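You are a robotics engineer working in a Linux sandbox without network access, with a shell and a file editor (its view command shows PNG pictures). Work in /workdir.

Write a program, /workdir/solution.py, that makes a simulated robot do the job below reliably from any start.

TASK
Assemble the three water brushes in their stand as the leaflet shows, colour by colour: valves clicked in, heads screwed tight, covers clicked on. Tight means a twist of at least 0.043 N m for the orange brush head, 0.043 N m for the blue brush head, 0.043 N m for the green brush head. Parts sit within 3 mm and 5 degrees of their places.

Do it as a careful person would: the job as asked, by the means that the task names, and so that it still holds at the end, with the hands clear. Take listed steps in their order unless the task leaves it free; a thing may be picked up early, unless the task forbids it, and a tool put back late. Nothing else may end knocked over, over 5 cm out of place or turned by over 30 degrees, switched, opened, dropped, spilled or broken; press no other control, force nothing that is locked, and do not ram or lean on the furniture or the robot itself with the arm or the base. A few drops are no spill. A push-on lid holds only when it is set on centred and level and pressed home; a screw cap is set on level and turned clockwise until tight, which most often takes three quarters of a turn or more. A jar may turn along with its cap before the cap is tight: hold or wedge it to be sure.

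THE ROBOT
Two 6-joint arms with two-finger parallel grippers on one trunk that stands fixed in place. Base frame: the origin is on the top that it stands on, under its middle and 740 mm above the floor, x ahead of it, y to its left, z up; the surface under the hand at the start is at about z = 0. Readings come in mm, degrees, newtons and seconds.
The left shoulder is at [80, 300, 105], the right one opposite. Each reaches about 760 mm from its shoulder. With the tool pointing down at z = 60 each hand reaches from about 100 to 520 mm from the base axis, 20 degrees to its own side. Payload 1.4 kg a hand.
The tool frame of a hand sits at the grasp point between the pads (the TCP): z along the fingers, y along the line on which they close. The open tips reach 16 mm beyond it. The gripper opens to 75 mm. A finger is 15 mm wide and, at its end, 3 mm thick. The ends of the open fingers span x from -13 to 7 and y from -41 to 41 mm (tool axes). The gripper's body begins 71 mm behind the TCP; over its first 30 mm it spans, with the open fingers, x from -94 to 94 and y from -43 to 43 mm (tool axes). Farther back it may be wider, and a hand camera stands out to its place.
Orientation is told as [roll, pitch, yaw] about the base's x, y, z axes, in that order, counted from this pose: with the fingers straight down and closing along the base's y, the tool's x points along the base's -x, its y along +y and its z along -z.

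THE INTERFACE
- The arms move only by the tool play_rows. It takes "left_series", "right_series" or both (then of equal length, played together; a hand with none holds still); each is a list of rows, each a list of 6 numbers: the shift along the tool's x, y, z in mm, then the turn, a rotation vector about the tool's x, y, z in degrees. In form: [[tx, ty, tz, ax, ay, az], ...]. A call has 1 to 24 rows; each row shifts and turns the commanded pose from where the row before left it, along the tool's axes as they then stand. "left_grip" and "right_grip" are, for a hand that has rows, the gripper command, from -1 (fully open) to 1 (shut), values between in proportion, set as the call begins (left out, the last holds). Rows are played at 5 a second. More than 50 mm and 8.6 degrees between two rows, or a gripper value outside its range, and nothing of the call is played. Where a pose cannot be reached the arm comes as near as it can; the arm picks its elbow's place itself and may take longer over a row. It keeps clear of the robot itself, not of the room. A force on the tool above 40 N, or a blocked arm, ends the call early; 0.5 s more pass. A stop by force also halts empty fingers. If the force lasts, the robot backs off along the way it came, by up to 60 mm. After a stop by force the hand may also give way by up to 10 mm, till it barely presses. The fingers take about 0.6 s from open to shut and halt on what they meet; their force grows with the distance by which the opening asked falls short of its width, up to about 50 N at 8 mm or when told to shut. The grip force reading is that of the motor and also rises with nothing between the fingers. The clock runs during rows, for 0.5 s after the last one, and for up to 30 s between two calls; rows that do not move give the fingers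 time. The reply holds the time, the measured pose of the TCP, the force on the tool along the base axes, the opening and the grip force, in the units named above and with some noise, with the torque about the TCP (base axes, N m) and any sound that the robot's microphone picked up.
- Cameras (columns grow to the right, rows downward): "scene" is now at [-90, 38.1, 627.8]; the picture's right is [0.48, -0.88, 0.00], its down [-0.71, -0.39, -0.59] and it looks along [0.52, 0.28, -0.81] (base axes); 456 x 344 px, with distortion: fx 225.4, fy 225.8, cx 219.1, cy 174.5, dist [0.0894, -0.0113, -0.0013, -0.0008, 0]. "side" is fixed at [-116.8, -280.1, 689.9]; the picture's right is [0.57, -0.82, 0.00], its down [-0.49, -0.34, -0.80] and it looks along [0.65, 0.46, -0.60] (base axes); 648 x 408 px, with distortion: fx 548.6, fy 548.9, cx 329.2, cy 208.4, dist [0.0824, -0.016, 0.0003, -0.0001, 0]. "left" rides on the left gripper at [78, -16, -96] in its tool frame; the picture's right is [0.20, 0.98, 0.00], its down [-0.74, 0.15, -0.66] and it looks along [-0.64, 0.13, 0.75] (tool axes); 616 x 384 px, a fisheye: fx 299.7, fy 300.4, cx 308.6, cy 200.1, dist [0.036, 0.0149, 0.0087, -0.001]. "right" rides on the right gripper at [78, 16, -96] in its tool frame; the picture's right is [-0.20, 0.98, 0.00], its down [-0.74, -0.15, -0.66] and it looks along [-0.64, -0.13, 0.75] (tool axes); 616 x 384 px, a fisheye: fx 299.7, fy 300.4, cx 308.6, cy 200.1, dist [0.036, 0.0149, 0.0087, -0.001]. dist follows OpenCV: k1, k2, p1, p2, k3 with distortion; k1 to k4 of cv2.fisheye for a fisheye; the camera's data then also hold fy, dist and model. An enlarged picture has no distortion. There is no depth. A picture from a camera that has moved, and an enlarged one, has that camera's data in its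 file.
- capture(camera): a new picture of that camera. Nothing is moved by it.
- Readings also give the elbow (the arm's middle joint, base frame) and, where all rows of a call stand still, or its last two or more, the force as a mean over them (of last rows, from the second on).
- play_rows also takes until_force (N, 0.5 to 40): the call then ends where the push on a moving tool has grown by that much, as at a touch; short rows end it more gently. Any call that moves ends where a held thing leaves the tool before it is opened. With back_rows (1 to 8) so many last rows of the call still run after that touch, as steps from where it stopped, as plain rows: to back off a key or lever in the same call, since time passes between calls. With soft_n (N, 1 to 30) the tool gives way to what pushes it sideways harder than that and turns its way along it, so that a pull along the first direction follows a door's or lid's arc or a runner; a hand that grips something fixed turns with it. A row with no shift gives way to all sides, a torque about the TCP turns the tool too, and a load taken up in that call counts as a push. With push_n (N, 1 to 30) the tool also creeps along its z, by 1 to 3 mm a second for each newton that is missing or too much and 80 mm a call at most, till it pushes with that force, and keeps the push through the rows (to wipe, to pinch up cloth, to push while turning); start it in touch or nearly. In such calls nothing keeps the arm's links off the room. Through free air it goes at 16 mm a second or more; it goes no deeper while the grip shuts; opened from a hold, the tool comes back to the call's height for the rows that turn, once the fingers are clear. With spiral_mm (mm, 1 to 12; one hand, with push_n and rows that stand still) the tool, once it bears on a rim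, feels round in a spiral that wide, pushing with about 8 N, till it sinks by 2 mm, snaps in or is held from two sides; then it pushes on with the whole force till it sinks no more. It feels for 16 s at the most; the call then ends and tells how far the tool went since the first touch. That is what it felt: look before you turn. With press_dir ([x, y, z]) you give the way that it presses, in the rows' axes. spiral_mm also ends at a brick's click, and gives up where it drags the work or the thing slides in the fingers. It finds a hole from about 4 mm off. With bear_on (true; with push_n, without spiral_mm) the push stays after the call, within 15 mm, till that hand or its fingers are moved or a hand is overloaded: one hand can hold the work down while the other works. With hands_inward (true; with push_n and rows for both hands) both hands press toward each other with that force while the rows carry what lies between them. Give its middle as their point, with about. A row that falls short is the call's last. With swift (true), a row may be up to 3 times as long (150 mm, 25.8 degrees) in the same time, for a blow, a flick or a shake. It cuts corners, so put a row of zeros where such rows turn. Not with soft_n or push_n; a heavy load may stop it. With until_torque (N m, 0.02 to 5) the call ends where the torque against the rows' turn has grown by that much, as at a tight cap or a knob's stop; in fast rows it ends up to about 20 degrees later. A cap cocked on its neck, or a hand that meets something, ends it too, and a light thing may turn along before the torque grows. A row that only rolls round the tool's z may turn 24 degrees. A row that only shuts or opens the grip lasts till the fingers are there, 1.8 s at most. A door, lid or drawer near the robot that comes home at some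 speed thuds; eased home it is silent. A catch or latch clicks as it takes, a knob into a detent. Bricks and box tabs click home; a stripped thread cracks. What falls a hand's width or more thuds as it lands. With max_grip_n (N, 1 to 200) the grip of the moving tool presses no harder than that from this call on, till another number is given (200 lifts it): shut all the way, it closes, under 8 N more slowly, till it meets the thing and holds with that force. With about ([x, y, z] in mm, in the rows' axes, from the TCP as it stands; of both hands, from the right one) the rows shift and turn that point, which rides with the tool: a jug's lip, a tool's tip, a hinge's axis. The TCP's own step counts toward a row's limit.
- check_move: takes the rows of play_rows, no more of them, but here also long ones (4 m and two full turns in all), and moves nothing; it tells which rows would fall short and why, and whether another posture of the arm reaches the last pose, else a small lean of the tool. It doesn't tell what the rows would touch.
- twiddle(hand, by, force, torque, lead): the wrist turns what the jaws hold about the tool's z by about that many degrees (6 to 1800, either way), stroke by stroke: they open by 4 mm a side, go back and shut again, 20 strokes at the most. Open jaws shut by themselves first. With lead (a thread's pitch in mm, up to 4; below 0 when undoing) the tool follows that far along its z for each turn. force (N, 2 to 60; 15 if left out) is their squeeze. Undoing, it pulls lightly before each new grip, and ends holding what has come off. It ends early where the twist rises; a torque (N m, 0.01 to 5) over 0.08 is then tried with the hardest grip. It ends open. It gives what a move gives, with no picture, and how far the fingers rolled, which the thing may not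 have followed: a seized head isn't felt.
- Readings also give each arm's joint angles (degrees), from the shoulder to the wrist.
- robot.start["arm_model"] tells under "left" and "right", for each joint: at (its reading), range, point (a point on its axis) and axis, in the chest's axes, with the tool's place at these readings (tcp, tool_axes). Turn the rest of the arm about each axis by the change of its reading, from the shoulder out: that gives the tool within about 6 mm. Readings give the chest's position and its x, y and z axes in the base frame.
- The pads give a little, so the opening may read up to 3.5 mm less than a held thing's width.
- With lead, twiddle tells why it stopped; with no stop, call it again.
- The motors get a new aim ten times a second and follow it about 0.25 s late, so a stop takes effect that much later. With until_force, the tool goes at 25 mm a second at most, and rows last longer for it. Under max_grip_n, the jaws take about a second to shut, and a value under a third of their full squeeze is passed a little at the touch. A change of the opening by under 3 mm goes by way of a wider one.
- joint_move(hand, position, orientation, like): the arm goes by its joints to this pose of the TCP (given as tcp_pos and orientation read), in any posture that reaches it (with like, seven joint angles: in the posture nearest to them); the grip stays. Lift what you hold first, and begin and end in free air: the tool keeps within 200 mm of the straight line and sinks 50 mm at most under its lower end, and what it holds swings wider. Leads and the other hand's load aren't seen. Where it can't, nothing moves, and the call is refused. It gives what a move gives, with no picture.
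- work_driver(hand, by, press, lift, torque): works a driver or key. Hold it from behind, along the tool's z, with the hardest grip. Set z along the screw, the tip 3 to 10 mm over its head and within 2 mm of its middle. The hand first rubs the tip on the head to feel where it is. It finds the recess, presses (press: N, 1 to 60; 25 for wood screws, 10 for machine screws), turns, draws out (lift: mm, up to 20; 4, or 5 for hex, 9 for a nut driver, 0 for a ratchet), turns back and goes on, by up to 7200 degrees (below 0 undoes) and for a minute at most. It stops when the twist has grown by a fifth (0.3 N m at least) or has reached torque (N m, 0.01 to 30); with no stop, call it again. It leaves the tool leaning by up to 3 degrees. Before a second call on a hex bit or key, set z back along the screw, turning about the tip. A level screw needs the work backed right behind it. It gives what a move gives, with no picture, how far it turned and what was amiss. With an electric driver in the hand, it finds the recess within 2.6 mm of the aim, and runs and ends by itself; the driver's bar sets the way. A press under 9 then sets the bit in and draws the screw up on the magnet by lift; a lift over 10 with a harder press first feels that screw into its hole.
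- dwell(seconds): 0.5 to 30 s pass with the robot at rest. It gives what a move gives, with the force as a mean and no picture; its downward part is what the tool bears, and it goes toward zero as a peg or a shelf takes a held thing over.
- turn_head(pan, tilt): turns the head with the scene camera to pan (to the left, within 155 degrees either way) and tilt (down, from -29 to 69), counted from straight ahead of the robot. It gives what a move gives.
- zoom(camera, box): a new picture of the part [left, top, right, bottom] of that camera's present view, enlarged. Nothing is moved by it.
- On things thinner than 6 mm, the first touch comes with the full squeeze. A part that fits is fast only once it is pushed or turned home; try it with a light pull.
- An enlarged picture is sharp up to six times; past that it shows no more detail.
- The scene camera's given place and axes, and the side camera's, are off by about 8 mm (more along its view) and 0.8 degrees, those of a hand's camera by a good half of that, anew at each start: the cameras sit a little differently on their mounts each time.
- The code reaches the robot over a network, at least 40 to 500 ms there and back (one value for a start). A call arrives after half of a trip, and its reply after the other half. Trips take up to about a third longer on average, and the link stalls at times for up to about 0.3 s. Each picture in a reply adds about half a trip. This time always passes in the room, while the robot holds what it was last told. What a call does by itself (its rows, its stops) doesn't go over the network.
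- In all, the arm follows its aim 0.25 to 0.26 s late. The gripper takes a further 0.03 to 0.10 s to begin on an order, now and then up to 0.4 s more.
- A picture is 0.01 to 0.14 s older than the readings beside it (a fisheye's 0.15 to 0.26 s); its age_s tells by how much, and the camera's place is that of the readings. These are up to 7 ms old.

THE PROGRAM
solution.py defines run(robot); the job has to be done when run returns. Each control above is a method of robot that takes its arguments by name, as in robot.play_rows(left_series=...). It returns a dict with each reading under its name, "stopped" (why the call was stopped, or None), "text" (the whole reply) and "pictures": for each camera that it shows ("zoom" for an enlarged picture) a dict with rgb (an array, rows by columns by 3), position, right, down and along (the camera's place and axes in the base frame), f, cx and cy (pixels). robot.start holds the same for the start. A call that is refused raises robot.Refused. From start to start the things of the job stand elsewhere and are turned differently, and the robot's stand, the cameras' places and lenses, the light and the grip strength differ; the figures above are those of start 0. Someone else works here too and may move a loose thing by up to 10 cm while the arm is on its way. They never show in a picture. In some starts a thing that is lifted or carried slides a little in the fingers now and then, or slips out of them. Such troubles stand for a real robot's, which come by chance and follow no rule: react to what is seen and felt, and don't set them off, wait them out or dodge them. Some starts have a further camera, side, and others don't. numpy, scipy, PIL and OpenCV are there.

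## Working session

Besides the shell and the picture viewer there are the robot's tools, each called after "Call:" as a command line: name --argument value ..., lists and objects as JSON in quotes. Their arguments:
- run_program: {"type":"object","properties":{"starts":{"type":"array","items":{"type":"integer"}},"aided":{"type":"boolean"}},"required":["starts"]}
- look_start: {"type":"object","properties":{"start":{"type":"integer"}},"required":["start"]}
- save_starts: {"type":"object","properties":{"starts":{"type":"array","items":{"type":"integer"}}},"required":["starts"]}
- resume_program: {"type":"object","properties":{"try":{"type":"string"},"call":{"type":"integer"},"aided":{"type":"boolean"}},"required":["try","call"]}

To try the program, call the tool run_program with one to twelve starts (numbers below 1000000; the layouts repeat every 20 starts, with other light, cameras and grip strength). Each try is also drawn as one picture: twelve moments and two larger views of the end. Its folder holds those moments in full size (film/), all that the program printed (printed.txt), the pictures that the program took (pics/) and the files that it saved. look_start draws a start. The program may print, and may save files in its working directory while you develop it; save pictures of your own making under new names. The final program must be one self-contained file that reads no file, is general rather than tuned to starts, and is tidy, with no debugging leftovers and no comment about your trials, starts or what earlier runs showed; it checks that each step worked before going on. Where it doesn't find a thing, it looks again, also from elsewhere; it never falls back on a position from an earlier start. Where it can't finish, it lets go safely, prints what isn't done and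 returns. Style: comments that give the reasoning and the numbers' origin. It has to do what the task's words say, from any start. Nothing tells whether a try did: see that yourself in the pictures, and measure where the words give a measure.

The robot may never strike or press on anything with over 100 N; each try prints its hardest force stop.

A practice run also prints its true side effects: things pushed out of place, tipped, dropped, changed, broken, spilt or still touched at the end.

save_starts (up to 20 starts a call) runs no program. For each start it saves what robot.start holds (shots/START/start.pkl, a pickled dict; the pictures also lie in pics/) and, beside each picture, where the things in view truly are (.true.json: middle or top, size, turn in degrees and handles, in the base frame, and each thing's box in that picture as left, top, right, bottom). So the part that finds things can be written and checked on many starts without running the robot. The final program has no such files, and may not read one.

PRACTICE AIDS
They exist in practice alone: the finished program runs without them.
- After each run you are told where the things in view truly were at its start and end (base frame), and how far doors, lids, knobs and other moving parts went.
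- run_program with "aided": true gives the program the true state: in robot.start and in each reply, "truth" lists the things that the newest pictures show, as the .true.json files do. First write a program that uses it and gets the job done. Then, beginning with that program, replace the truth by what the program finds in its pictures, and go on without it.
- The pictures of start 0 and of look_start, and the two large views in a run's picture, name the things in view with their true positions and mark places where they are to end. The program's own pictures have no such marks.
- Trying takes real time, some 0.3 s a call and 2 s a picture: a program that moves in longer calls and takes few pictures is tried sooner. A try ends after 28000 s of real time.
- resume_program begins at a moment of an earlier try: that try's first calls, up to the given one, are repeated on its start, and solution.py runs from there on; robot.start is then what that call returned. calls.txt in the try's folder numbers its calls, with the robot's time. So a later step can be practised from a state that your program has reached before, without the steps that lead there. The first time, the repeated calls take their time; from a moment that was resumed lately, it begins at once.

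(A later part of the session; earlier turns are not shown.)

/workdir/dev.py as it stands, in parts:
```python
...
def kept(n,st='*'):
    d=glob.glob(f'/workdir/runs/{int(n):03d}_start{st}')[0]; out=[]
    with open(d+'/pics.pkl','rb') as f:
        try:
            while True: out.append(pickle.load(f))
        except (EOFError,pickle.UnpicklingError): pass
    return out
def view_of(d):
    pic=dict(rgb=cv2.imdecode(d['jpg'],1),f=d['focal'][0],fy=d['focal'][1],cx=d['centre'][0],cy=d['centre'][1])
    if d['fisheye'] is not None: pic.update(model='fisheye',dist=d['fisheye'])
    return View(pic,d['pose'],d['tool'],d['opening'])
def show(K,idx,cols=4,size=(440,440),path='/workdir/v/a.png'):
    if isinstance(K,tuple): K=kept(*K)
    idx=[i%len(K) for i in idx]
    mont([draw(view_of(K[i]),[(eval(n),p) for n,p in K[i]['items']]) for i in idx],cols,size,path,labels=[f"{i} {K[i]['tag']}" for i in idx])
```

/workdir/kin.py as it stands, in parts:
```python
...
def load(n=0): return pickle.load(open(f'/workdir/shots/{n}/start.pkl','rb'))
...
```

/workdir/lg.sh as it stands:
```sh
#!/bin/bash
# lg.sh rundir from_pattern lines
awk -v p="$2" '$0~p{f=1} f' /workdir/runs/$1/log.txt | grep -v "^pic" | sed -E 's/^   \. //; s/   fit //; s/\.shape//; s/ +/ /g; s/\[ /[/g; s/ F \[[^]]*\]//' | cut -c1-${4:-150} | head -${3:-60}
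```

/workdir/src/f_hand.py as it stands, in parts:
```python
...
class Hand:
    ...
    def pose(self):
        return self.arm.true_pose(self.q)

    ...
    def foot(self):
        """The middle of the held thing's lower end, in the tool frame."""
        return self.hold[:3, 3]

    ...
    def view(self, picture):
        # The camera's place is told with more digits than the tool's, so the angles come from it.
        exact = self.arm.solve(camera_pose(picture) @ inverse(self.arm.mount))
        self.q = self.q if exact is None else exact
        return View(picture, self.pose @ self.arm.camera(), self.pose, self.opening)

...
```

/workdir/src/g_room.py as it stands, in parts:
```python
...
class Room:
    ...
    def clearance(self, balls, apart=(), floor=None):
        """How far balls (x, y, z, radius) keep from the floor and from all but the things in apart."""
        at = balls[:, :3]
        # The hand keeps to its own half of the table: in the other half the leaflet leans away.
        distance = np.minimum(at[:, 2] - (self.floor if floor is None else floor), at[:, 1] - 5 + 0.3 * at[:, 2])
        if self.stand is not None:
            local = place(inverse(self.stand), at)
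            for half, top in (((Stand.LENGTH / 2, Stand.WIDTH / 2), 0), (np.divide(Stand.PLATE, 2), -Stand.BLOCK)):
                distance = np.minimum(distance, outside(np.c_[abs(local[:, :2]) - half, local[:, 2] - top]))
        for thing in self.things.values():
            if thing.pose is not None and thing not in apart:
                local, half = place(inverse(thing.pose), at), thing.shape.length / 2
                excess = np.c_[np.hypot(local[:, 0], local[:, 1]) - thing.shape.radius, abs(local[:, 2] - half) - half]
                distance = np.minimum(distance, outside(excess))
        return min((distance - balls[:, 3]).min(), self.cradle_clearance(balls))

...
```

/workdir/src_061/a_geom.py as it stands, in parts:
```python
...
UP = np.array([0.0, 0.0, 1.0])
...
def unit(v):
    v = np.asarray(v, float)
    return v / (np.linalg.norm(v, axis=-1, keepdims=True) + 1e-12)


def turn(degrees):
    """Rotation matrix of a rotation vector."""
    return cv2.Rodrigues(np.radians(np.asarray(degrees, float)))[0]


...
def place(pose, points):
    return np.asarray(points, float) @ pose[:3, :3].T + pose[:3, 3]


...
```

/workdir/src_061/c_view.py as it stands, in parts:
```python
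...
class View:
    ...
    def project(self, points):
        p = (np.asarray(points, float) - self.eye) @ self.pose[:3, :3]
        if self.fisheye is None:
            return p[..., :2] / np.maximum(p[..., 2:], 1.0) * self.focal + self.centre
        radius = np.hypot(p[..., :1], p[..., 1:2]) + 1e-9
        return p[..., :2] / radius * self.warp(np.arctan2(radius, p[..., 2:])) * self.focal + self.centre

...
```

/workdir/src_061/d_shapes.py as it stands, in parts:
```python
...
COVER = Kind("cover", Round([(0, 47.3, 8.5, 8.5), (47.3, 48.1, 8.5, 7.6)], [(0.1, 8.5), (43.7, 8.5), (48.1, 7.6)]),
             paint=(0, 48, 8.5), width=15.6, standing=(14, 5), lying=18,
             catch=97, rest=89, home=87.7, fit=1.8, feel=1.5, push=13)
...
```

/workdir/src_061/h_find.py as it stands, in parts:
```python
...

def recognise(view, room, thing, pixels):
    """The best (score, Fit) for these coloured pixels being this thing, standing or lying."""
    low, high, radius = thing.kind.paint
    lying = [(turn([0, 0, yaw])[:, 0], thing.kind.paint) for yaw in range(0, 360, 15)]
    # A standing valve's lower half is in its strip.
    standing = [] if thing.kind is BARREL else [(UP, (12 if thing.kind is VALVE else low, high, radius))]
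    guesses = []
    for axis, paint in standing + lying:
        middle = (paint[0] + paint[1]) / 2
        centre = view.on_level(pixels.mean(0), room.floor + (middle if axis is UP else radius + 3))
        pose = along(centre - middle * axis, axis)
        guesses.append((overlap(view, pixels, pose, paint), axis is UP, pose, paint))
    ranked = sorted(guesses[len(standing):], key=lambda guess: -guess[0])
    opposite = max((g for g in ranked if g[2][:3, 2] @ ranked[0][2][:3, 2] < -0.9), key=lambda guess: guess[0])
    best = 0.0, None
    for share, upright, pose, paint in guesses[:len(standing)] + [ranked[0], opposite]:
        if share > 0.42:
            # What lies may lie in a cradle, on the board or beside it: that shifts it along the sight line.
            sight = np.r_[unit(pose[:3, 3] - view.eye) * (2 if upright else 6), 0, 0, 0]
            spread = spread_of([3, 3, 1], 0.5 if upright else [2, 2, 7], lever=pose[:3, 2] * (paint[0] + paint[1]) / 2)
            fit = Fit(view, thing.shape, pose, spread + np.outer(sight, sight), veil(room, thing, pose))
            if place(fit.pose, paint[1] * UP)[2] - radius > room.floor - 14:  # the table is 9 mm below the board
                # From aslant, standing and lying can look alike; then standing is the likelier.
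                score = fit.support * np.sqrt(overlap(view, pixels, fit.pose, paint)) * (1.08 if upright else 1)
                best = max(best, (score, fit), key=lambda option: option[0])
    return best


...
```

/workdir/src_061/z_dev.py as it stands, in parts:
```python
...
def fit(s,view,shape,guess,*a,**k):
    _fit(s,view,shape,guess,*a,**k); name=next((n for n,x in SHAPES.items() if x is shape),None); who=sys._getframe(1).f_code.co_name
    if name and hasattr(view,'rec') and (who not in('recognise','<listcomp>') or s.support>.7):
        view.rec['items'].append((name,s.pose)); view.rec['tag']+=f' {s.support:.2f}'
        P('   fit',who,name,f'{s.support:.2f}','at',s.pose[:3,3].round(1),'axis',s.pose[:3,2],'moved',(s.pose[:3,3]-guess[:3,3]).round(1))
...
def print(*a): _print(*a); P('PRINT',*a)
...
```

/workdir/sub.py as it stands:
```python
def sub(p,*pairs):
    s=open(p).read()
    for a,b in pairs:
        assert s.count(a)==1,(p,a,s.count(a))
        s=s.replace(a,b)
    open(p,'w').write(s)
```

```bash
cd /workdir; python - <<'E'
import json,glob
for f in sorted(glob.glob('shots/*/pics/*scene*.true.json'))[:20]:
    for t in json.load(open(f)) if isinstance(json.load(open(f)),list) else json.load(open(f)).get('things',[]):
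        if 'leaflet' in t['name']: print(f.split('/')[1],{k:v for k,v in t.items() if k not in('name','box')})
E
grep -n -B12 -A8 "left the tool" runs/066_start300/log.txt | grep -v "pic " | cut -c1-170 | head -40; grep -n -B8 "left the tool" runs/053_start66/log.txt | grep -v "pic " | cut -c1-170 | head -12
```

```text
0 {'centre': [538.0, -149.0, 133.0], 'size': [420.0, 193.0, 265.0], 'yaw': 178.0, 'tilt': 0, 'foot_top_z': [0.0, 265.0]}
1 {'centre': [531.0, -145.0, 133.0], 'size': [420.0, 193.0, 265.0], 'yaw': -177.0, 'tilt': 0, 'foot_top_z': [0.0, 265.0]}
10 {'centre': [434.0, -121.0, 133.0], 'size': [420.0, 193.0, 265.0], 'yaw': 178.0, 'tilt': 0, 'foot_top_z': [0.0, 265.0]}
11 {'centre': [468.0, -137.0, 133.0], 'size': [420.0, 193.0, 265.0], 'yaw': 176.0, 'tilt': 0, 'foot_top_z': [0.0, 265.0]}
12 {'centre': [536.0, -128.0, 133.0], 'size': [420.0, 193.0, 265.0], 'yaw': -179.0, 'tilt': 0, 'foot_top_z': [0.0, 265.0]}
13 {'centre': [447.0, -142.0, 133.0], 'size': [420.0, 193.0, 265.0], 'yaw': -180.0, 'tilt': 0, 'foot_top_z': [0.0, 265.0]}
14 {'centre': [408.0, -147.0, 133.0], 'size': [420.0, 193.0, 265.0], 'yaw': 174.0, 'tilt': 0, 'foot_top_z': [0.0, 265.0]}
15 {'centre': [560.0, -143.0, 133.0], 'size': [420.0, 193.0, 265.0], 'yaw': 179.0, 'tilt': 0, 'foot_top_z': [0.0, 265.0]}
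16 {'centre': [561.0, -148.0, 133.0], 'size': [420.0, 193.0, 265.0], 'yaw': -175.0, 'tilt': 0, 'foot_top_z': [0.0, 265.0]}
17 {'centre': [530.0, -150.0, 133.0], 'size': [420.0, 193.0, 265.0], 'yaw': 175.0, 'tilt': 0, 'foot_top_z': [0.0, 265.0]}
18 {'centre': [408.0, -138.0, 133.0], 'size': [420.0, 193.0, 265.0], 'yaw': 176.0, 'tilt': 0, 'foot_top_z': [0.0, 265.0]}
19 {'centre': [495.0, -136.0, 133.0], 'size': [420.0, 193.0, 265.0], 'yaw': -178.0, 'tilt': 0, 'foot_top_z': [0.0, 265.0]}
2 {'centre': [465.0, -142.0, 133.0], 'size': [420.0, 193.0, 265.0], 'yaw': -177.0, 'tilt': 0, 'foot_top_z': [0.0, 265.0]}
3 {'centre': [380.0, -130.0, 133.0], 'size': [420.0, 193.0, 265.0], 'yaw': -175.0, 'tilt': 0, 'foot_top_z': [0.0, 265.0]}
4 {'centre': [390.0, -130.0, 133.0], 'size': [420.0, 193.0, 265.0], 'yaw': 178.0, 'tilt': 0, 'foot_top_z': [0.0, 265.0]}
5 {'centre': [540.0, -156.0, 133.0], 'size': [420.0, 193.0, 265.0], 'yaw': 169.0, 'tilt': 0, 'foot_top_z': [0.0, 265.0]}
6 {'centre': [575.0, -146.0, 133.0], 'size': [420.0, 193.0, 265.0], 'yaw': 178.0, 'tilt': 0, 'foot_top_z': [0.0, 265.0]}
7 {'centre': [417.0, -135.0, 133.0], 'size': [420.0, 193.0, 265.0], 'yaw': -178.0, 'tilt': 0, 'foot_top_z': [0.0, 265.0]}
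8 {'centre': [492.0, -156.0, 133.0], 'size': [420.0, 193.0, 265.0], 'yaw': 177.0, 'tilt': 0, 'foot_top_z': [0.0, 265.0]}
9 {'centre': [520.0, -157.0, 133.0], 'size': [420.0, 193.0, 265.0], 'yaw': -176.0, 'tilt': 0, 'foot_top_z': [0.0, 265.0]}
190-   fit loose BARREL.shape 0.95 at [774.3 130.6  20.6] axis [-1.   -0.01 -0.  ] moved [-0.  -0.5  0.1]
191-   . 91 260.9  [668.8 130.9  30.8] lead [ 1. -1. -5.] F [0.1, -0.3, 0.2] g 29.5 
192-   . 92 264.8  [670.2 130.   30.3] lead [ 0. -1. -6.] F [0.0, -0.7, 0.7] g 29.5 
193-   . 93 268.6  [668.9 130.2  26.8] lead [ 1. -1. -3.] F [-1.0, 1.4, 0.2] g 29.5 
194-   . 94 272.5  [669.7 129.4  30.4] lead [ 0. -1. -5.] F [-0.3, 1.2, 0.6] g 29.5 
195-   arrived [-0.4  0.4 -0.9] q [ 18.  56.  52.  26. 103.  16.]
196-   . 95 273.8  [670.3 129.4  29.1] lead [-1. -1. -3.] F [-0.5, -0.2, 0.1] g 13.7 
197-   . 96 276.2  [660.3 130.2  55.2] lead [ 0. -2.  7.] F [0.6, -0.7, -0.3] g 13.7 
199-   fit held BARREL.shape 0.94 at [763.7 131.2  45.5] axis [-1.   -0.01  0.01] moved [-0.1  0.7  0.7]
200-   hold [-66.    0.6  80.4] ang 43.9 
201->> set_on blue barrel
202:   . 98 281.8 stopped in row 12 (left hand): the held thing left the tool; the commanded pose is now the measured one [606.6 147.9 119.1] lead [-89.  27. 123.] F [-0.
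203-   . 99 282.6  [606.5 147.6 119.3] lead [ 0.  0. -0.] F [-0.1, 0.3, 0.9] g 0.0 
204:PRINT blue barrel: the arm stopped (stopped in row 12 (left hand): the held thing left the tool; the commanded pose is now the measured one)
205->> recover blue barrel  
206-   . 100 283.5  [606.3 147.1 119.7] lead [ 0.  1. -0.] F [0.7, 0.1, 0.3] g 0.0 
207-   . 101 284.7  [606.3 147.1 119.7] lead [ 0.  1. -0.] F [-0.4, -0.3, -0.1] g 29.0 
208-   . 102 289.0  [589.4 136.7 164.8] lead [-0. -0.  5.] F [-0.2, 0.7, -1.4] g 29.0 
209-   . 103 290.7  [589.2 136.7 165.5] lead [ 0. -0.  5.] F [0.6, -1.0, 0.2] g 74.9 
210->> look_again 
211-   . 104 296.4  [536.  167.9 170.4] lead [-2.  1.  4.] F [6.9, -0.7, 2.5] g 74.9 
212-   . 105 300.4  [483.2 206.  172.3] lead [-2.  1.  3.] F [-3.1, 0.2, -1.5] g 74.9 
129-   fit loose BARREL.shape 0.93 at [766.2 190.9  22.7] axis [-1. -0.  0.] moved [ 0.1 -0.1 -0.3]
130-   . 68 156.0  [664.1 197.7  36.4] lead [ 1. -2.  1.] F [1.8, 1.0, 0.9] g 13.2 
131-   . 69 157.8  [665.5 197.2  83.3] lead [ 0. -1. -3.] F [-2.5, -0.4, -0.6] g 13.2 
133-   fit held BARREL.shape 0.92 at [768.8 191.7  72. ] axis [-1.   -0.02 -0.02] moved [ 1.1  1.6 -0. ]
134-   hold [-76.9   1.5  70.3] ang 55.9 
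135->> set_on orange barrel
136:   . 71 159.4 stopped in row 3 (left hand): the held thing left the tool; the commanded pose is now the measured one [665.4 197.9  87.3] lead [-104.   -6.   82.] F [-
137-   . 72 160.2  [665.4 197.4  87.7] lead [-0.  0. -0.] F [-0.3, 1.0, 0.3] g 0.0 
138:PRINT orange barrel: the arm stopped (stopped in row 3 (left hand): the held thing left the tool; the commanded pose is now the measured one)
--
346-   fit loose BARREL.shape 0.85 at [802.  185.5  29.9] axis [-0.98  0.16 -0.14] moved [-0.7 -1.5  0.3]
347-   . 183 418.2  [699.9 207.1  29. ] lead [ 1. -1.  2.] F [0.0, 0.8, 0.0] g 29.6 
```

```bash
cd /workdir; ./lg.sh 066_start321 "DROPPED orange cover" 400 150 | grep -v "^[0-9]" | grep -v "^recognise [HBV]" | head -70
```

```text
PRINT DROPPED orange cover [472. 181. 198.]
PRINT orange cover: slipped
>> recover orange cover 
>> look_again 
find_stand STAND 1.00 at [486.8 179.2 47. ] axis [0. 0.02 1. ] moved [1.4 0.4 -0.4]
recognise COVER 0.74 at [457.3 252.4 10.7] axis [-0.1 0.99 0. ] moved [3.2 0.2 -7.7]
recognise COVER 0.72 at [452.2 300.2 13.4] axis [0.1 -0.99 0.02] moved [-1.8 -0. -5.1]
recognise COVER 0.83 at [203.6 129.4 5.1] axis [0. -0. 1.] moved [1.4 0.7 -1.9]
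recognise COVER 0.90 at [206.7 250.4 5.5] axis [0. 0. 1.] moved [1.8 0. -1.4]
>> pick orange cover
>> picking orange cover 
<< picking [0. 52. 180. 0. 0.]
loose COVER 0.61 at [454.5 253.9 7.1] axis [-0.11 0.99 0. ] moved [-2.8 1.5 -3.6]
loose COVER 0.61 at [454.5 254. 7.9] axis [-0.11 0.99 -0.01] moved [-2.8 1.6 -2.9]
>> picking orange cover
<< picking [0. 52. 180. 0. 0.]
 arrived [-0.4 -0.6 0.6] q [-18. 34. 97. 54. 55. 76.]
loose COVER 0.65 at [453.2 253.5 4.9] axis [-0.1 0.99 0.01] moved [-1.3 -0.5 -2.2]
loose COVER 0.65 at [453.1 253.5 4.8] axis [-0.1 0.99 0.01] moved [-1.3 -0.4 -2.3]
 arrived [-1.3 1. -9.1] q [-19. 35. 97. 54. 53. 75.]
PRINT orange cover: the hand is held up on its way down
>> recover orange cover 
>> pick orange cover
>> picking orange cover 
<< picking [0. 70. 180. 0. 0.]
loose COVER 0.46 at [454.4 254.9 6. ] axis [-0.11 0.99 -0.01] moved [1.2 1.5 1. ]
loose COVER 0.67 at [454.6 254. 11.3] axis [-0.11 0.99 -0.09] moved [1.5 0.6 6.4]
>> picking orange cover
<< picking [0. 50. 0. 0. 0.]
loose COVER 0.60 at [457.6 245.5 12.8] axis [-0.1 0.99 -0.08] moved [3. -8.5 1.6]
loose COVER 0.60 at [457.7 244.2 12.3] axis [-0.09 0.99 -0.08] moved [3.1 -9.8 1.1]
>> picking orange cover
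<< picking [0. 52. 180. 0. 0.]
loose COVER 0.71 at [454.1 255. 12.4] axis [-0.11 0.99 -0.08] moved [-3.5 9.5 -0.5]
loose COVER 0.61 at [452.9 254.1 4. ] axis [-0.11 0.99 -0.04] moved [-4.7 8.6 -8.8]
>> picking orange cover
<< picking [0. 42. 0. 0. 0.]
loose COVER 0.68 at [456.3 249.7 14.5] axis [-0.1 0.99 -0.02] moved [2.2 -5.3 2.1]
loose COVER 0.70 at [456. 250.7 14.6] axis [-0.1 1. -0.01] moved [1.9 -4.3 2.3]
>> picking orange cover
<< picking [0. 52. 180. 0. 0.]
 arrived [0.2 0.9 -0.4] q [-18. 34. 96. 56. 55. 76.]
loose COVER 0.75 at [454.7 252. 14.4] axis [-0.1 0.99 -0.01] moved [-1.6 2.3 -0.1]
loose COVER 0.74 at [454.6 252.1 14. ] axis [-0.1 0.99 0.01] moved [-1.6 2.4 -0.4]
 arrived [0. -0.6 -0.8] q [-18. 35. 97. 54. 55. 76.]
loose COVER 0.77 at [455. 251.5 14.4] axis [-0.1 0.99 -0. ] moved [0.4 -0.5 -0. ]
loose COVER 0.77 at [455. 251.6 14.3] axis [-0.1 1. 0. ] moved [0.3 -0.5 -0.1]
 arrived [0.1 -0.4 -0.8] q [-18. 35. 97. 54. 55. 76.]
loose COVER 0.74 at [454.6 251.4 14.3] axis [-0.1 1. 0. ] moved [-0.5 -0.2 -0.1]
loose COVER 0.76 at [454.5 251.4 14.1] axis [-0.1 1. 0. ] moved [-0.5 -0.2 -0.3]
 arrived [-0.2 0.1 -0.8] q [-18. 35. 97. 54. 55. 76.]
held COVER 0.64 at [452.3 249.9 46.9] axis [-0.1 1. 0. ] moved [-0.3 -0.4 0.2]
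held COVER 0.78 at [452.3 250. 47. ] axis [-0.09 0.99 0.06] moved [-0.3 -0.3 0.3]
held COVER 0.74 at [452.3 250.4 46.8] axis [-0.09 0.99 0.13] moved [-0.2 -0.9 5.3]
held COVER 0.75 at [452.4 249.9 47.6] axis [-0.09 1. 0.02] moved [-0.2 -0.5 -4.5]
held COVER 0.61 at [452.1 250.3 44.5] axis [-0.08 0.97 0.21] moved [-0.1 -3. 7.9]
held COVER 0.62 at [452.3 252.2 48.9] axis [-0.11 0.98 -0.18] moved [-0.3 0.6 -8.3]
held COVER 0.47 at [450.8 253.8 31.9] axis [-0.04 0.84 0.54] moved [-0.9 -3.2 0.4]
held COVER 0.42 at [453. 253.2 61.5] axis [-0.11 0.88 -0.47] moved [0.6 -1. -1.3]
 hold [20.4 0.2 28. ] ang -50.7 
>> set_on orange cover
>> miss 
held COVER 0.83 at [551.8 178.4 181.3] axis [0.02 -0. 1. ] moved [0.9 -0.3 -0.1]
held COVER 0.82 at [552.5 178.1 181.4] axis [-0.02 0.01 1. ] moved [1.6 -0.6 -0. ]
held COVER 0.80 at [553. 177.9 181.8] axis [-0.09 0.04 0.99] moved [-2.8 1.4 -0.2]
held COVER 0.80 at [551.3 178.5 181.2] axis [0.04 -0.01 1. ] moved [5.3 -2.3 -0.7]
held COVER 0.75 at [553.3 177.8 181.8] axis [-0.11 0.05 0.99] moved [-7.2 3.3 -2. ]
held COVER 0.46 at [547.4 180.1 181.3] axis [0.2 -0.08 0.98] moved [6.1 -2.8 -2.3]
held COVER 0.53 at [557.5 176.3 182.7] axis [-0.38 0.15 0.91] moved [-8. 3.9 -4.4]
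held COVER 0.48 at [541.7 182.3 184.5] axis [0.42 -0.17 0.89] moved [5.4 -2.8 -2.3]
```

```bash
cd /workdir; python - <<'E'
from dev import *
S=[]
for st,x0 in ((321,454),(342,337),(258,374)):
    K=kept(66,st); a=[i for i,k in enumerate(K) if any(n=='COVER.shape' and abs(p[2,2])<.5 for n,p in k['items'])]
    print(st,a,[K[i]['tag'][:6] for i in a])
    m=[i for i in range(a[0],len(K)) if K[i]['tag'].startswith('miss')][0]
    l=[i for i in a if K[i]['tag'].startswith('loose')]
    pk=[i for i in a if K[i]['tag'].startswith('pick')][0]
    S+= [dict(K[i],items=K[i]['items'][:1] if j else []) for j,i in enumerate((l[0],max(x for x in l if x<pk),pk,m))]
show(S,range(12),4,(440,440))
E
```

```text
321 [23, 41, 47, 66, 220, 228, 229, 230, 231, 232, 233, 234, 235, 236, 237, 245, 246, 247, 248, 249, 250, 251, 252, 253, 254, 255, 256, 257, 258] ['find_p', 'find_p', 'find_p', 'find_p', 'find_p', 'loose ', 'loose ', 'loose ', 'loose ', 'loose ', 'loose ', 'loose ', 'loose ', 'loose ', 'pick 0', 'loose ', 'loose ', 'loose ', 'loose ', 'loose ', 'loose ', 'loose ', 'loose ', 'loose ', 'loose ', 'loose ', 'loose ', 'loose ', 'pick 0']
342 [23, 250, 259, 260, 261, 262, 263, 280, 281, 282, 283, 284, 285, 286, 287] ['find_p', 'find_p', 'loose ', 'loose ', 'loose ', 'loose ', 'pick 0', 'loose ', 'loose ', 'loose ', 'loose ', 'loose ', 'loose ', 'loose ', 'pick 0']
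258 [30, 31, 45, 46] ['find_p', 'find_p', 'find_p', 'find_p']Traceback (most recent call last):
  File "<stdin>", line 8, in <module>
IndexError: list index out of range
```

```bash
cd /workdir; python - <<'E'
from dev import *
S=[]
for st,idx in ((321,(220,228,233,236,237,238)),(342,(250,259,261,262,263,264))):
    K=kept(66,st); S+=[dict(K[i],items=K[i]['items'][:1] if j in(3,) else []) for j,i in enumerate(idx)]
show(S,range(12),4,(440,440))
E
```

```text
(no output)
```

View /workdir/v/a.png

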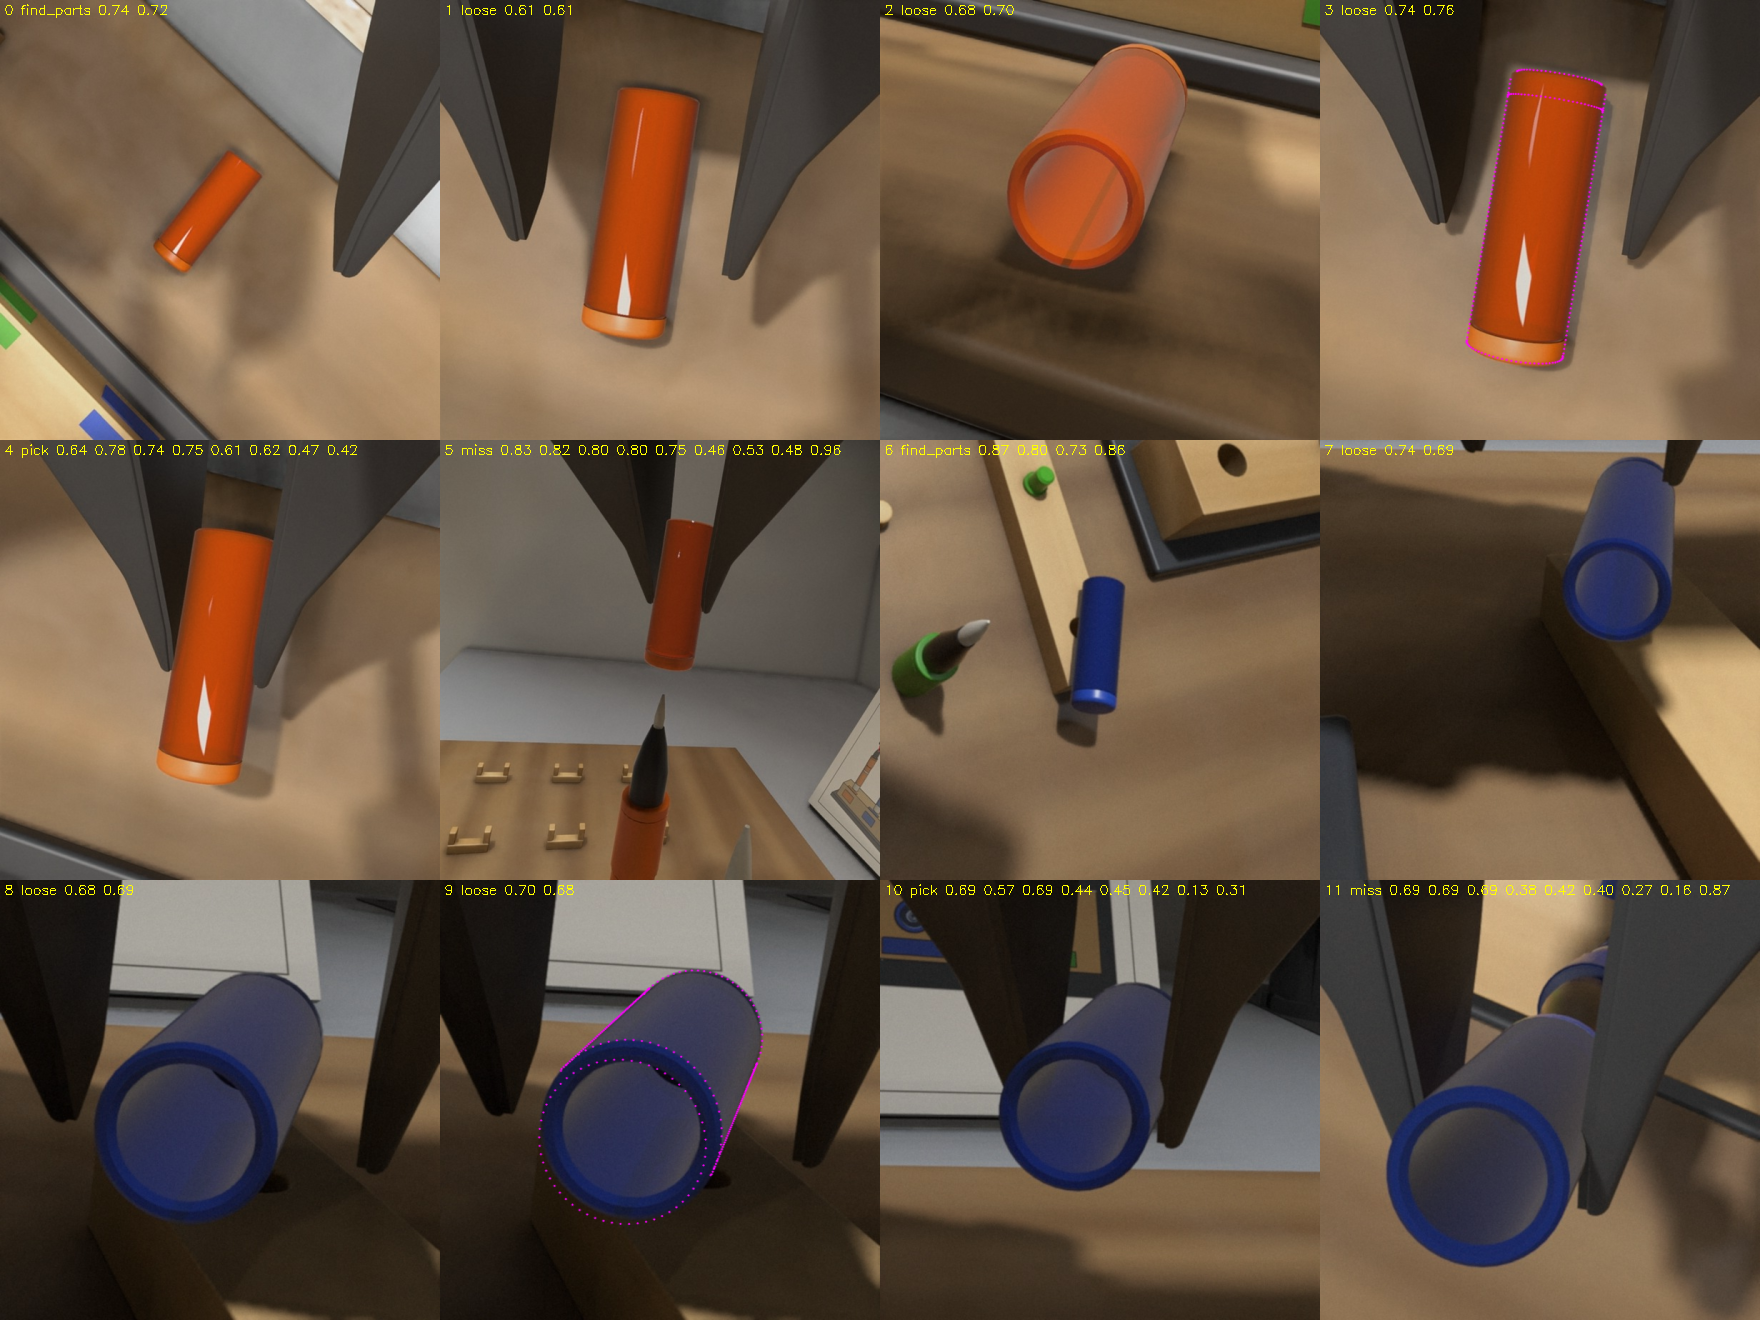

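```bash
cd /workdir; grep -c "left the tool" runs/*/log.txt | grep -v ":0"; for f in runs/053_start66 runs/066_start300 runs/061_start66; do awk -v f=$f '/^>> (pick|set_on) /{w=$2" "$3" "$4} /SLIP|left the tool/&&!/PRINT/{print substr(f,6), w, substr($0,1,110)}' $f/log.txt; done; ./lg.sh 066_start300 "left the tool" 70 150 | grep -v "^[0-9]" | grep -v "^recognise [HCV]" | head -40
```

```text
runs/014_start0/log.txt:1
runs/047_start9/log.txt:2
runs/051_start7/log.txt:2
runs/053_start66/log.txt:4
runs/066_start300/log.txt:2
053_start66 set_on orange barrel    . 71 159.4 stopped in row 3 (left hand): the held thing left the tool; the commanded pose is now the measur
053_start66 pick orange barrel    . 188 429.5 stopped in row 3 (left hand): the held thing left the tool; the commanded pose is now the measu
053_start66 pick orange barrel    hold [-59.3 -12.5  93.9] ang 39.8 SLIP 21.5 mm 11.3 deg
066_start300 set_on blue barrel    . 98 281.8 stopped in row 12 (left hand): the held thing left the tool; the commanded pose is now the measu
PRINT blue barrel: the arm stopped (stopped in row 12 (left hand): the held thing left the tool; the commanded pose is now the measured one)
>> recover blue barrel 
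>> look_again 
find_stand STAND 0.99 at [487.3 179.2 47. ] axis [0.01 -0. 1. ] moved [1.3 -0.7 -0.4]
recognise BARREL 0.90 at [713.2 126.6 23.6] axis [-1. 0.07 -0.07] moved [-3.1 -3.1 6.1]
recognise BARREL 0.94 at [773.4 248.8 19. ] axis [-1. -0.01 0.03] moved [-5.6 -0.8 1.5]
>> pick blue barrel
>> picking blue barrel 
<< picking [0. 56. 0. 0. 14.]
loose BARREL 0.91 at [713.3 129.6 22. ] axis [-1. 0.05 -0.08] moved [0.1 3. -1.6]
>> picking blue barrel
<< picking [0. 56. 0. 0. 14.]
 arrived [0.6 0.1 -0.7] q [18. 54. 50. 42. 98. 15.]
loose BARREL 0.94 at [713. 129.8 22.2] axis [-1. 0.05 -0.08] moved [-0.3 0.2 0.2]
 arrived [0.5 -0.1 0.8] q [18. 55. 50. 41. 98. 15.]
loose BARREL 0.94 at [712.6 129.3 22.1] axis [-1. 0.05 -0.08] moved [-0.4 -0.5 -0.1]
 arrived [0.1 -0.1 0.8] q [18. 55. 51. 40. 98. 16.]
loose BARREL 0.92 at [712.5 128.7 22.2] axis [-1. 0.05 -0.08] moved [-0.1 -0.6 0.1]
 arrived [-0.4 0.4 -0.3] q [18. 54. 51. 40. 98. 16.]
held BARREL 0.94 at [701.3 129.3 44.7] axis [-1. 0.06 -0.07] moved [-0. -0.4 1. ]
 hold [-71.3 -0.6 52.7] ang 60.5 
>> set_on blue barrel
```

```bash
cd /workdir; for f in 014_start0 047_start9 051_start7; do echo == $f; grep -B9 -A1 -m1 "left the tool" runs/$f/log.txt | grep -v "^pic" | cut -c1-200 | sed -E 's/ +/ /g'; done; echo; grep -m1 "left the tool" runs/066_start300/log.txt;  grep -m1 "left the tool" runs/053_start66/log.txt; grep -n -A3 "set_on blue barrel" runs/065_start300/log.txt | cut -c1-150;  grep -B3 "set_on blue barrel" runs/065_start300/log.txt | cut -c1-150
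```

```text
== 014_start0
lying 0.7584830339321357 [-0.34 0.17 -0.24 -0. 0.05 0.03] [679.34 130.48 19.46]
 . 97.2 [676.05 130.77 38.38] lead [-1.7 -0.3 -6. ] F [-1.4, 0.2, 0.0] [0.01, 0.0, 0.0] g 11.8 49.6 
 . 99.4 [672.35 131.41 52.22] lead [-1.1 -0.9 -1.9] F [-1.5, 0.5, -0.1] [-0.01, 0.0, -0.01] g 11.8 49.9 
 . 100.5 [672.35 131.41 52.33] lead [-1.1 -0.9 -2. ] F [-1.5, 0.1, -0.6] [0.0, -0.02, 0.0] g 11.8 50.6 
 . 102.0 [657.27 132.6 63.22] lead [-1. -2.1 2.2] F [4.3, -1.0, 1.1] [0.02, 0.04, -0.01] g 11.8 50.0 
held 0.18232044198895028 181 [ 1.62 -1.75 1.33 -0.25 0.56 0.74] [0.41 0.29 0.37 0.97 0.23 0.17]
 . 107.9 [516.88 180.88 177.95] lead [-1. 0.5 3.9] F [3.5, -0.3, 0.8] [0.05, 0.01, 0.0] g 11.8 49.7 
 . 110.8 stopped in row 9 (left hand): the held thing left the tool; the commanded pose is now the measured one [479.41 192.67 165.86] lead [-1.1 0.6 -2.1] F [0.3, 0.0, -0.4] [0.03, 0.0, -0.01] g 0
== 047_start9
 . 72 187.8 [691.7 190.8 31.4] lead [ -0. -3. -19.] F [-4.3, 0.8, 4.7] g 29.4 
 . 73 191.6 [692.9 190. 32.3] lead [ -1. -3. -22.] F [-2.3, -0.2, 5.9] g 29.4 
 . 74 193.7 [693.8 191.4 31.7] lead [ -2. -4. -21.] F [-2.6, 0.1, 4.1] g 16.6 
 . 75 195.2 [694.8 192.1 33.1] lead [-2. -4. 2.] F [-0.8, 0.4, -0.3] g 16.5 
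 . 76 196.3 [694.8 191.9 33.5] lead [-2. -4. 2.] F [-0.7, 0.2, 0.6] g 15.6 
 . 77 197.6 [695.4 192.3 34.5] lead [-1. -3. -6.] F [-4.4, -1.1, -0.1] g 15.1 
 fit see_held BARREL.shape 0.96 at [799. 185.7 20.3] axis [-1. 0.03 0.01] moved [1.1 2.8 0.2]
 hold [-57.2 30.9 82.3] ang 42.1 SLIP 3.0 mm 2.2 deg
 . 79 200.2 stopped in row 5 (left hand): the held thing left the tool; the commanded pose is now the measured one [694.6 198.3 56.9] lead [-86. -26. 58.] F [0.8, -0.3, 1.0] g 0.0 stopped in row 5
PRINT orange barrel: the arm stopped (stopped in row 5 (left hand): the held thing left the tool; the commanded pose is now the measured one)
== 051_start7
 fit base BARREL.shape 0.98 at [542.6 191.7 14.8] axis [-0.01 0.01 1. ] moved [0.9 0.3 0.1]
 fit above_home HEADS['orange'] 0.93 at [542. 192.5 111.7] axis [0.01 0.03 1. ] moved [0.2 0.2 0.9]
<< above_home 0.87
 . 373 1055.0 [521. 185.4 120.1] lead [23. -2. 23.] F [2.3, -0.6, 1.0] g 30.8 
 . 374 1059.1 [521.4 185.1 119.6] lead [22. -2. 24.] F [1.7, -0.8, -0.1] g 30.8 
 . 375 1063.2 [521.3 184.8 119.1] lead [22. -1. 24.] F [1.1, -1.3, 0.9] g 30.8 
 . 376 1067.3 [521.3 185.3 119.4] lead [22. -2. 24.] F [2.0, -1.2, 0.4] g 30.8 
 . 377 1068.8 [526.2 180.7 119.8] lead [17. 3. 23.] F [1.4, -1.7, 1.0] g 10.1 
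 . 378 1069.8 stopped in row 1 (left hand): the held thing left the tool; the commanded pose is now the measured one [524.9 180.2 119.9] lead [ 3. -0. -13.] F [-2.6, 1.0, -1.4] g 0.0 stopped in ro
PRINT orange head: the arm stopped (stopped in row 1 (left hand): the held thing left the tool; the commanded pose is now the measured one)

   . 98 281.8 stopped in row 12 (left hand): the held thing left the tool; the commanded pose is now the measured one [606.6 147.9 119.1] lead [-89.  27. 123.] F [-0.1, -0.2, -0.3] g 0.0 stopped in row 12 (left hand): the held thing left the tool; the commanded pose is now the measured one
   . 71 159.4 stopped in row 3 (left hand): the held thing left the tool; the commanded pose is now the measured one [665.4 197.9  87.3] lead [-104.   -6.   82.] F [-2.6, 0.4, -0.4] g 0.0 stopped in row 3 (left hand): the held thing left the tool; the commanded pose is now the measured one
193:>> set_on blue barrel
194-   . 90 251.5  [520.6 173.5 241.5] lead [-2. -0.  3.] F [2.5, -0.2, 1.4] g 13.7 
195-   . 91 255.7  [486.4 188.  165.4] lead [-0. -0.  3.] F [1.9, 1.0, 1.1] g 13.7 
196->> miss 
pic 31 pick
   fit held BARREL.shape 0.95 at [764.2 132.8  45. ] axis [-1.   -0.02  0.01] moved [-0.   1.3  0.2]
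   hold [-66.9   1.1  79.8] ang 44.2 
>> set_on blue barrel
```

```bash
cd /workdir; sed -n 1,74p src/c_view.py; python - <<'E'
from sub import sub
sub('src/h_find.py',
('''def recognise(view, room, thing, pixels):
''','''def capped(view, pose):
    """Whether a cover's closed end, a lighter cap 4.4 mm long, is at this pose's top rather than its foot."""
    axis = pose[:3, 2]
    facing = COVER.shape.radius * unit(np.cross(axis, np.cross(view.eye - pose[:3, 3], axis)))
    steps = []
    for around in range(-50, 51, 10):
        points = place(pose, np.outer([2, 7, 41, 46], UP)) + turn(around * axis) @ facing
        columns, rows = view.project(points).clip(0, view.size - 1).astype(int).T
        steps.append(np.log(view.pixels[rows, columns].sum(1) + 30) @ [-1, 1, -1, 1])
    return np.median(steps) > 0


def recognise(view, room, thing, pixels):
'''),
('''                best = max(best, (score, fit), key=lambda option: option[0])
''','''                if thing.kind is COVER and not upright and not capped(view, fit.pose):
                    score *= 0.7
                best = max(best, (score, fit), key=lambda option: option[0])
'''))
sub('src/g_room.py',("at[:, 1] - 5 + 0.3 * at[:, 2])","at[:, 1] + 5 + 0.35 * at[:, 2])"))
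E
python - <<'E'
from dev import *
import inspect
exec(inspect.getsource(capped).replace('return np.median(steps) > 0','return round(np.median(steps),2)'))
for st in (321,342):
    K=kept(66,st)
    for i,k in enumerate(K):
        L=[p for n,p in k['items'] if n=='COVER.shape' and abs(p[2,2])<.5]
        if L and i>200: v=view_of(k); print(i,k['tag'][:5],[(round(p[1,2]),capped(v,p)) for p in L[:3]],end=' | ')
    print()
E
```

```text
# ---------------------------------------------------------------- pictures and edges

BLURS = 0.62 / 0.7 ** np.arange(11)  # in pixels: the steps in which a search narrows in


def finger_corners(opening, side):
    """One finger in the tool frame: a plate that widens and thickens towards its root."""
    return np.array([[x, side * (opening / 2 + y), z] for x, y, z in (
        (7, 0, 16), (7, 3, 16), (-4.3, 0, 16), (-4.3, 3, 16), (7, 7.8, -11.3), (-52, 0, -38),
        (7, 0, -60), (7, 23, -45), (7, 26, -60), (-94, 0, -55), (-94, 26, -55))], float)


class View:
    """A picture and where its camera truly stood; for the hand's camera also where the hand was."""

    def __init__(self, picture, pose, tool=np.eye(4), opening=None):
        self.rgb, self.pose, self.tool = picture["rgb"], pose, tool
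        self.size = np.array(self.rgb.shape[1::-1])
        self.focal = np.array([picture["f"], picture.get("fy", picture["f"])])
        self.centre = np.array([picture["cx"], picture["cy"]])
        self.fisheye = picture["dist"] if picture.get("model") == "fisheye" else None
        self.pixels = cv2.GaussianBlur(self.rgb.astype(np.float32), (0, 0), 0.7)
        self.fields, self.hand = {}, []
        if opening is not None:
            palm = [[x, y, z] for x in (7, -94) for y in (-65, 65) for z in (-60, -90)]
            fingers = [finger_corners(opening, side) for side in (-1, 1)]
            solids = [palm] + [f[:7] for f in fingers] + [f[4:] for f in fingers]
            self.hand = [ConvexHull(corners).equations for corners in solids]

    @property
    def eye(self):
        return self.pose[:3, 3]

    def project(self, points):
        p = (np.asarray(points, float) - self.eye) @ self.pose[:3, :3]
        if self.fisheye is None:
            return p[..., :2] / np.maximum(p[..., 2:], 1.0) * self.focal + self.centre
        radius = np.hypot(p[..., :1], p[..., 1:2]) + 1e-9
        return p[..., :2] / radius * self.warp(np.arctan2(radius, p[..., 2:])) * self.focal + self.centre

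    def warp(self, theta):
        return theta * np.polyval(np.r_[self.fisheye[::-1], 1.0], theta * theta)

    def ray(self, pixels):
        p = (np.asarray(pixels, float) - self.centre) / self.focal
        if self.fisheye is not None:
            thetas, radius = np.linspace(0, 1.45, 300), np.linalg.norm(p, axis=-1, keepdims=True) + 1e-9
            p = p / radius * np.tan(np.interp(radius, self.warp(thetas), thetas))
        return unit(np.concatenate([p, np.ones_like(p[..., :1])], -1)) @ self.pose[:3, :3].T

    def on_level(self, pixels, height):
        ray = self.ray(pixels)
        return self.eye + ray * (height - self.eye[2]) / np.minimum(ray[..., 2:], -1e-3)

    def box(self, points, margin):
        """The square to enlarge for these points and margin mm round them, by six times at most."""
        uv = self.project(points)
        spare = margin * self.focal[0] / np.linalg.norm(points - self.eye, axis=1).min()
        half = np.clip(np.ptp(uv, axis=0).max() / 2 + spare, self.size[0] / 12, self.size[1] / 2 - 2)
        middle = np.clip((uv.min(0) + uv.max(0)) / 2, half, self.size - half)
        return [int(x) for x in np.r_[middle - half, middle + half]]

    def shows(self, points):
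        """Which points lie in the picture and are not behind the hand, or within 0.7 mm of that."""
        uv = self.project(points)
        shown = ((uv > 3) & (uv < self.size - 4)).all(-1)
        points, eye = place(inverse(self.tool), points), place(inverse(self.tool), self.eye)
        for faces in self.hand:
            # The sight line, from 0 at the point to 1 at the eye, is cut down to what is inside all faces.
            out, rate = points @ faces[:, :3].T + faces[:, 3] - 0.7, (eye - points) @ faces[:, :3].T
            cut = -out / (rate + 1e-9)
            shown &= np.where(rate < 0, cut, 0).max(1).clip(0) > np.where(rate >= 0, cut, 1).min(1).clip(max=1)
        return shown

220 find_ [(1, np.float64(-0.21)), (-1, np.float64(0.23))] | 228 loose [(1, np.float64(-0.04)), (1, np.float64(-0.06))] | 229 loose [(1, np.float64(0.05)), (1, np.float64(0.04))] | 230 loose [(1, np.float64(-0.03)), (1, np.float64(-0.04))] | 231 loose [(1, np.float64(-0.27)), (1, np.float64(-0.24))] | 232 loose [(1, np.float64(-0.36)), (1, np.float64(-0.01))] | 233 loose [(1, np.float64(-0.18)), (1, np.float64(-0.12))] | 234 loose [(1, np.float64(-0.45)), (1, np.float64(-0.45))] | 235 loose [(1, np.float64(-0.49)), (1, np.float64(-0.49))] | 236 loose [(1, np.float64(-0.49)), (1, np.float64(-0.48))] | 237 pick  [(1, np.float64(-0.48)), (1, np.float64(-0.47)), (1, np.float64(-0.48))] | 245 loose [(1, np.float64(-0.03)), (1, np.float64(-0.05))] | 246 loose [(1, np.float64(-0.16)), (1, np.float64(-0.26))] | 247 loose [(1, np.float64(-0.43)), (1, np.float64(-0.04))] | 248 loose [(1, np.float64(-0.25)), (1, np.float64(-0.24))] | 249 loose [(1, np.float64(-0.44)), (1, np.float64(-0.47))] | 250 loose [(1, np.float64(-0.47)), (1, np.float64(-0.47))] | 251 loose [(1, np.float64(-0.04)), (1, np.float64(-0.04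))] | 252 loose [(1, np.float64(-0.1)), (1, np.float64(0.05))] | 253 loose [(1, np.float64(-0.04)), (1, np.float64(-0.03))] | 254 loose [(1, np.float64(0.06)), (1, np.float64(-0.01))] | 255 loose [(1, np.float64(-0.05)), (1, np.float64(-0.2))] | 256 loose [(1, np.float64(-0.05)), (1, np.float64(-0.05))] | 257 loose [(1, np.float64(-0.06)), (1, np.float64(-0.06))] | 258 pick  [(1, np.float64(-0.18)), (1, np.float64(-0.18)), (1, np.float64(-0.21))] | 
250 find_ [(1, np.float64(0.01)), (-1, np.float64(0.49))] | 259 loose [(1, np.float64(-0.08)), (1, np.float64(0.21))] | 260 loose [(1, np.float64(0.18)), (1, np.float64(0.16))] | 261 loose [(1, np.float64(0.05)), (1, np.float64(0.05))] | 262 loose [(1, np.float64(-0.12)), (1, np.float64(-0.11))] | 263 pick  [(1, np.float64(-0.27)), (1, np.float64(-0.27)), (1, np.float64(-0.27))] | 280 loose [(1, np.float64(-0.59))] | 281 loose [(1, np.float64(-0.59)), (1, np.float64(-0.59))] | 282 loose [(1, np.float64(-0.83)), (1, np.float64(-0.81))] | 283 loose [(1, np.float64(0.15))] | 284 loose [(1, np.float64(0.14)), (1, np.float64(0.14))] | 285 loose [(1, np.float64(0.19)), (1, np.float64(0.19))] | 286 loose [(1, np.float64(0.22)), (1, np.float64(0.22))] | 287 pick  [(1, np.float64(0.18)), (1, np.float64(0.15)), (1, np.float64(0.06))] | 
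```

```bash
cd /workdir; ls; ls src; wc -l src/*.py; cat mk.sh; grep -n "capped" -n src/*.py
```

```text
dev.py
dims.py
e1.py
e2.py
grid.py
kin.py
kinpart.py
kinstudy.pkl
layouts.txt
lg.sh
lib0.py
lim.py
mk.sh
mont.py
pics
pl.py
poses.py
res.sh
runs
shots
solution.py
src
src_051
src_053
src_061
src_old
start0
study.py
study2.py
study3.py
study4.py
study5.py
sub.py
t1.py
t10.py
t11.py
t12.py
t13.py
t14.py
t15.py
t16.py
t17.py
t18.py
t19.py
t2.py
t20.py
t21.py
t22.py
t23.py
t24.py
t25.py
t26.py
t3.py
t30.py
t31.py
t32.py
t33.py
t34.py
t35.py
t36.py
t37.py
t38.py
t39.py
t4.py
t40.py
t5.py
t6.py
t7.py
t8.py
t9.py
v
x1.py
x10.py
x11.py
x12.py
x13.py
x14.py
x2.py
x3.py
x4.py
x5.py
x6.py
x7.py
x8.py
x9.py
x_chk.py
x_osc.py
a_geom.py
b_arm.py
c_view.py
d_shapes.py
e_calib.py
f_hand.py
g_room.py
h_find.py
i_eyes.py
j_plan.py
k_job.py
z_dev.py
    90 src/a_geom.py
   168 src/b_arm.py
   194 src/c_view.py
   159 src/d_shapes.py
    42 src/e_calib.py
   202 src/f_hand.py
   131 src/g_room.py
   141 src/h_find.py
   123 src/i_eyes.py
   170 src/j_plan.py
   383 src/k_job.py
   107 src/z_dev.py
  1910 total
#!/bin/bash
cat /workdir/src/[a-z]_*.py "$@" > /workdir/solution.py
src/h_find.py:80:def capped(view, pose):
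src/h_find.py:116:                if thing.kind is COVER and not upright and not capped(view, fit.pose):
```

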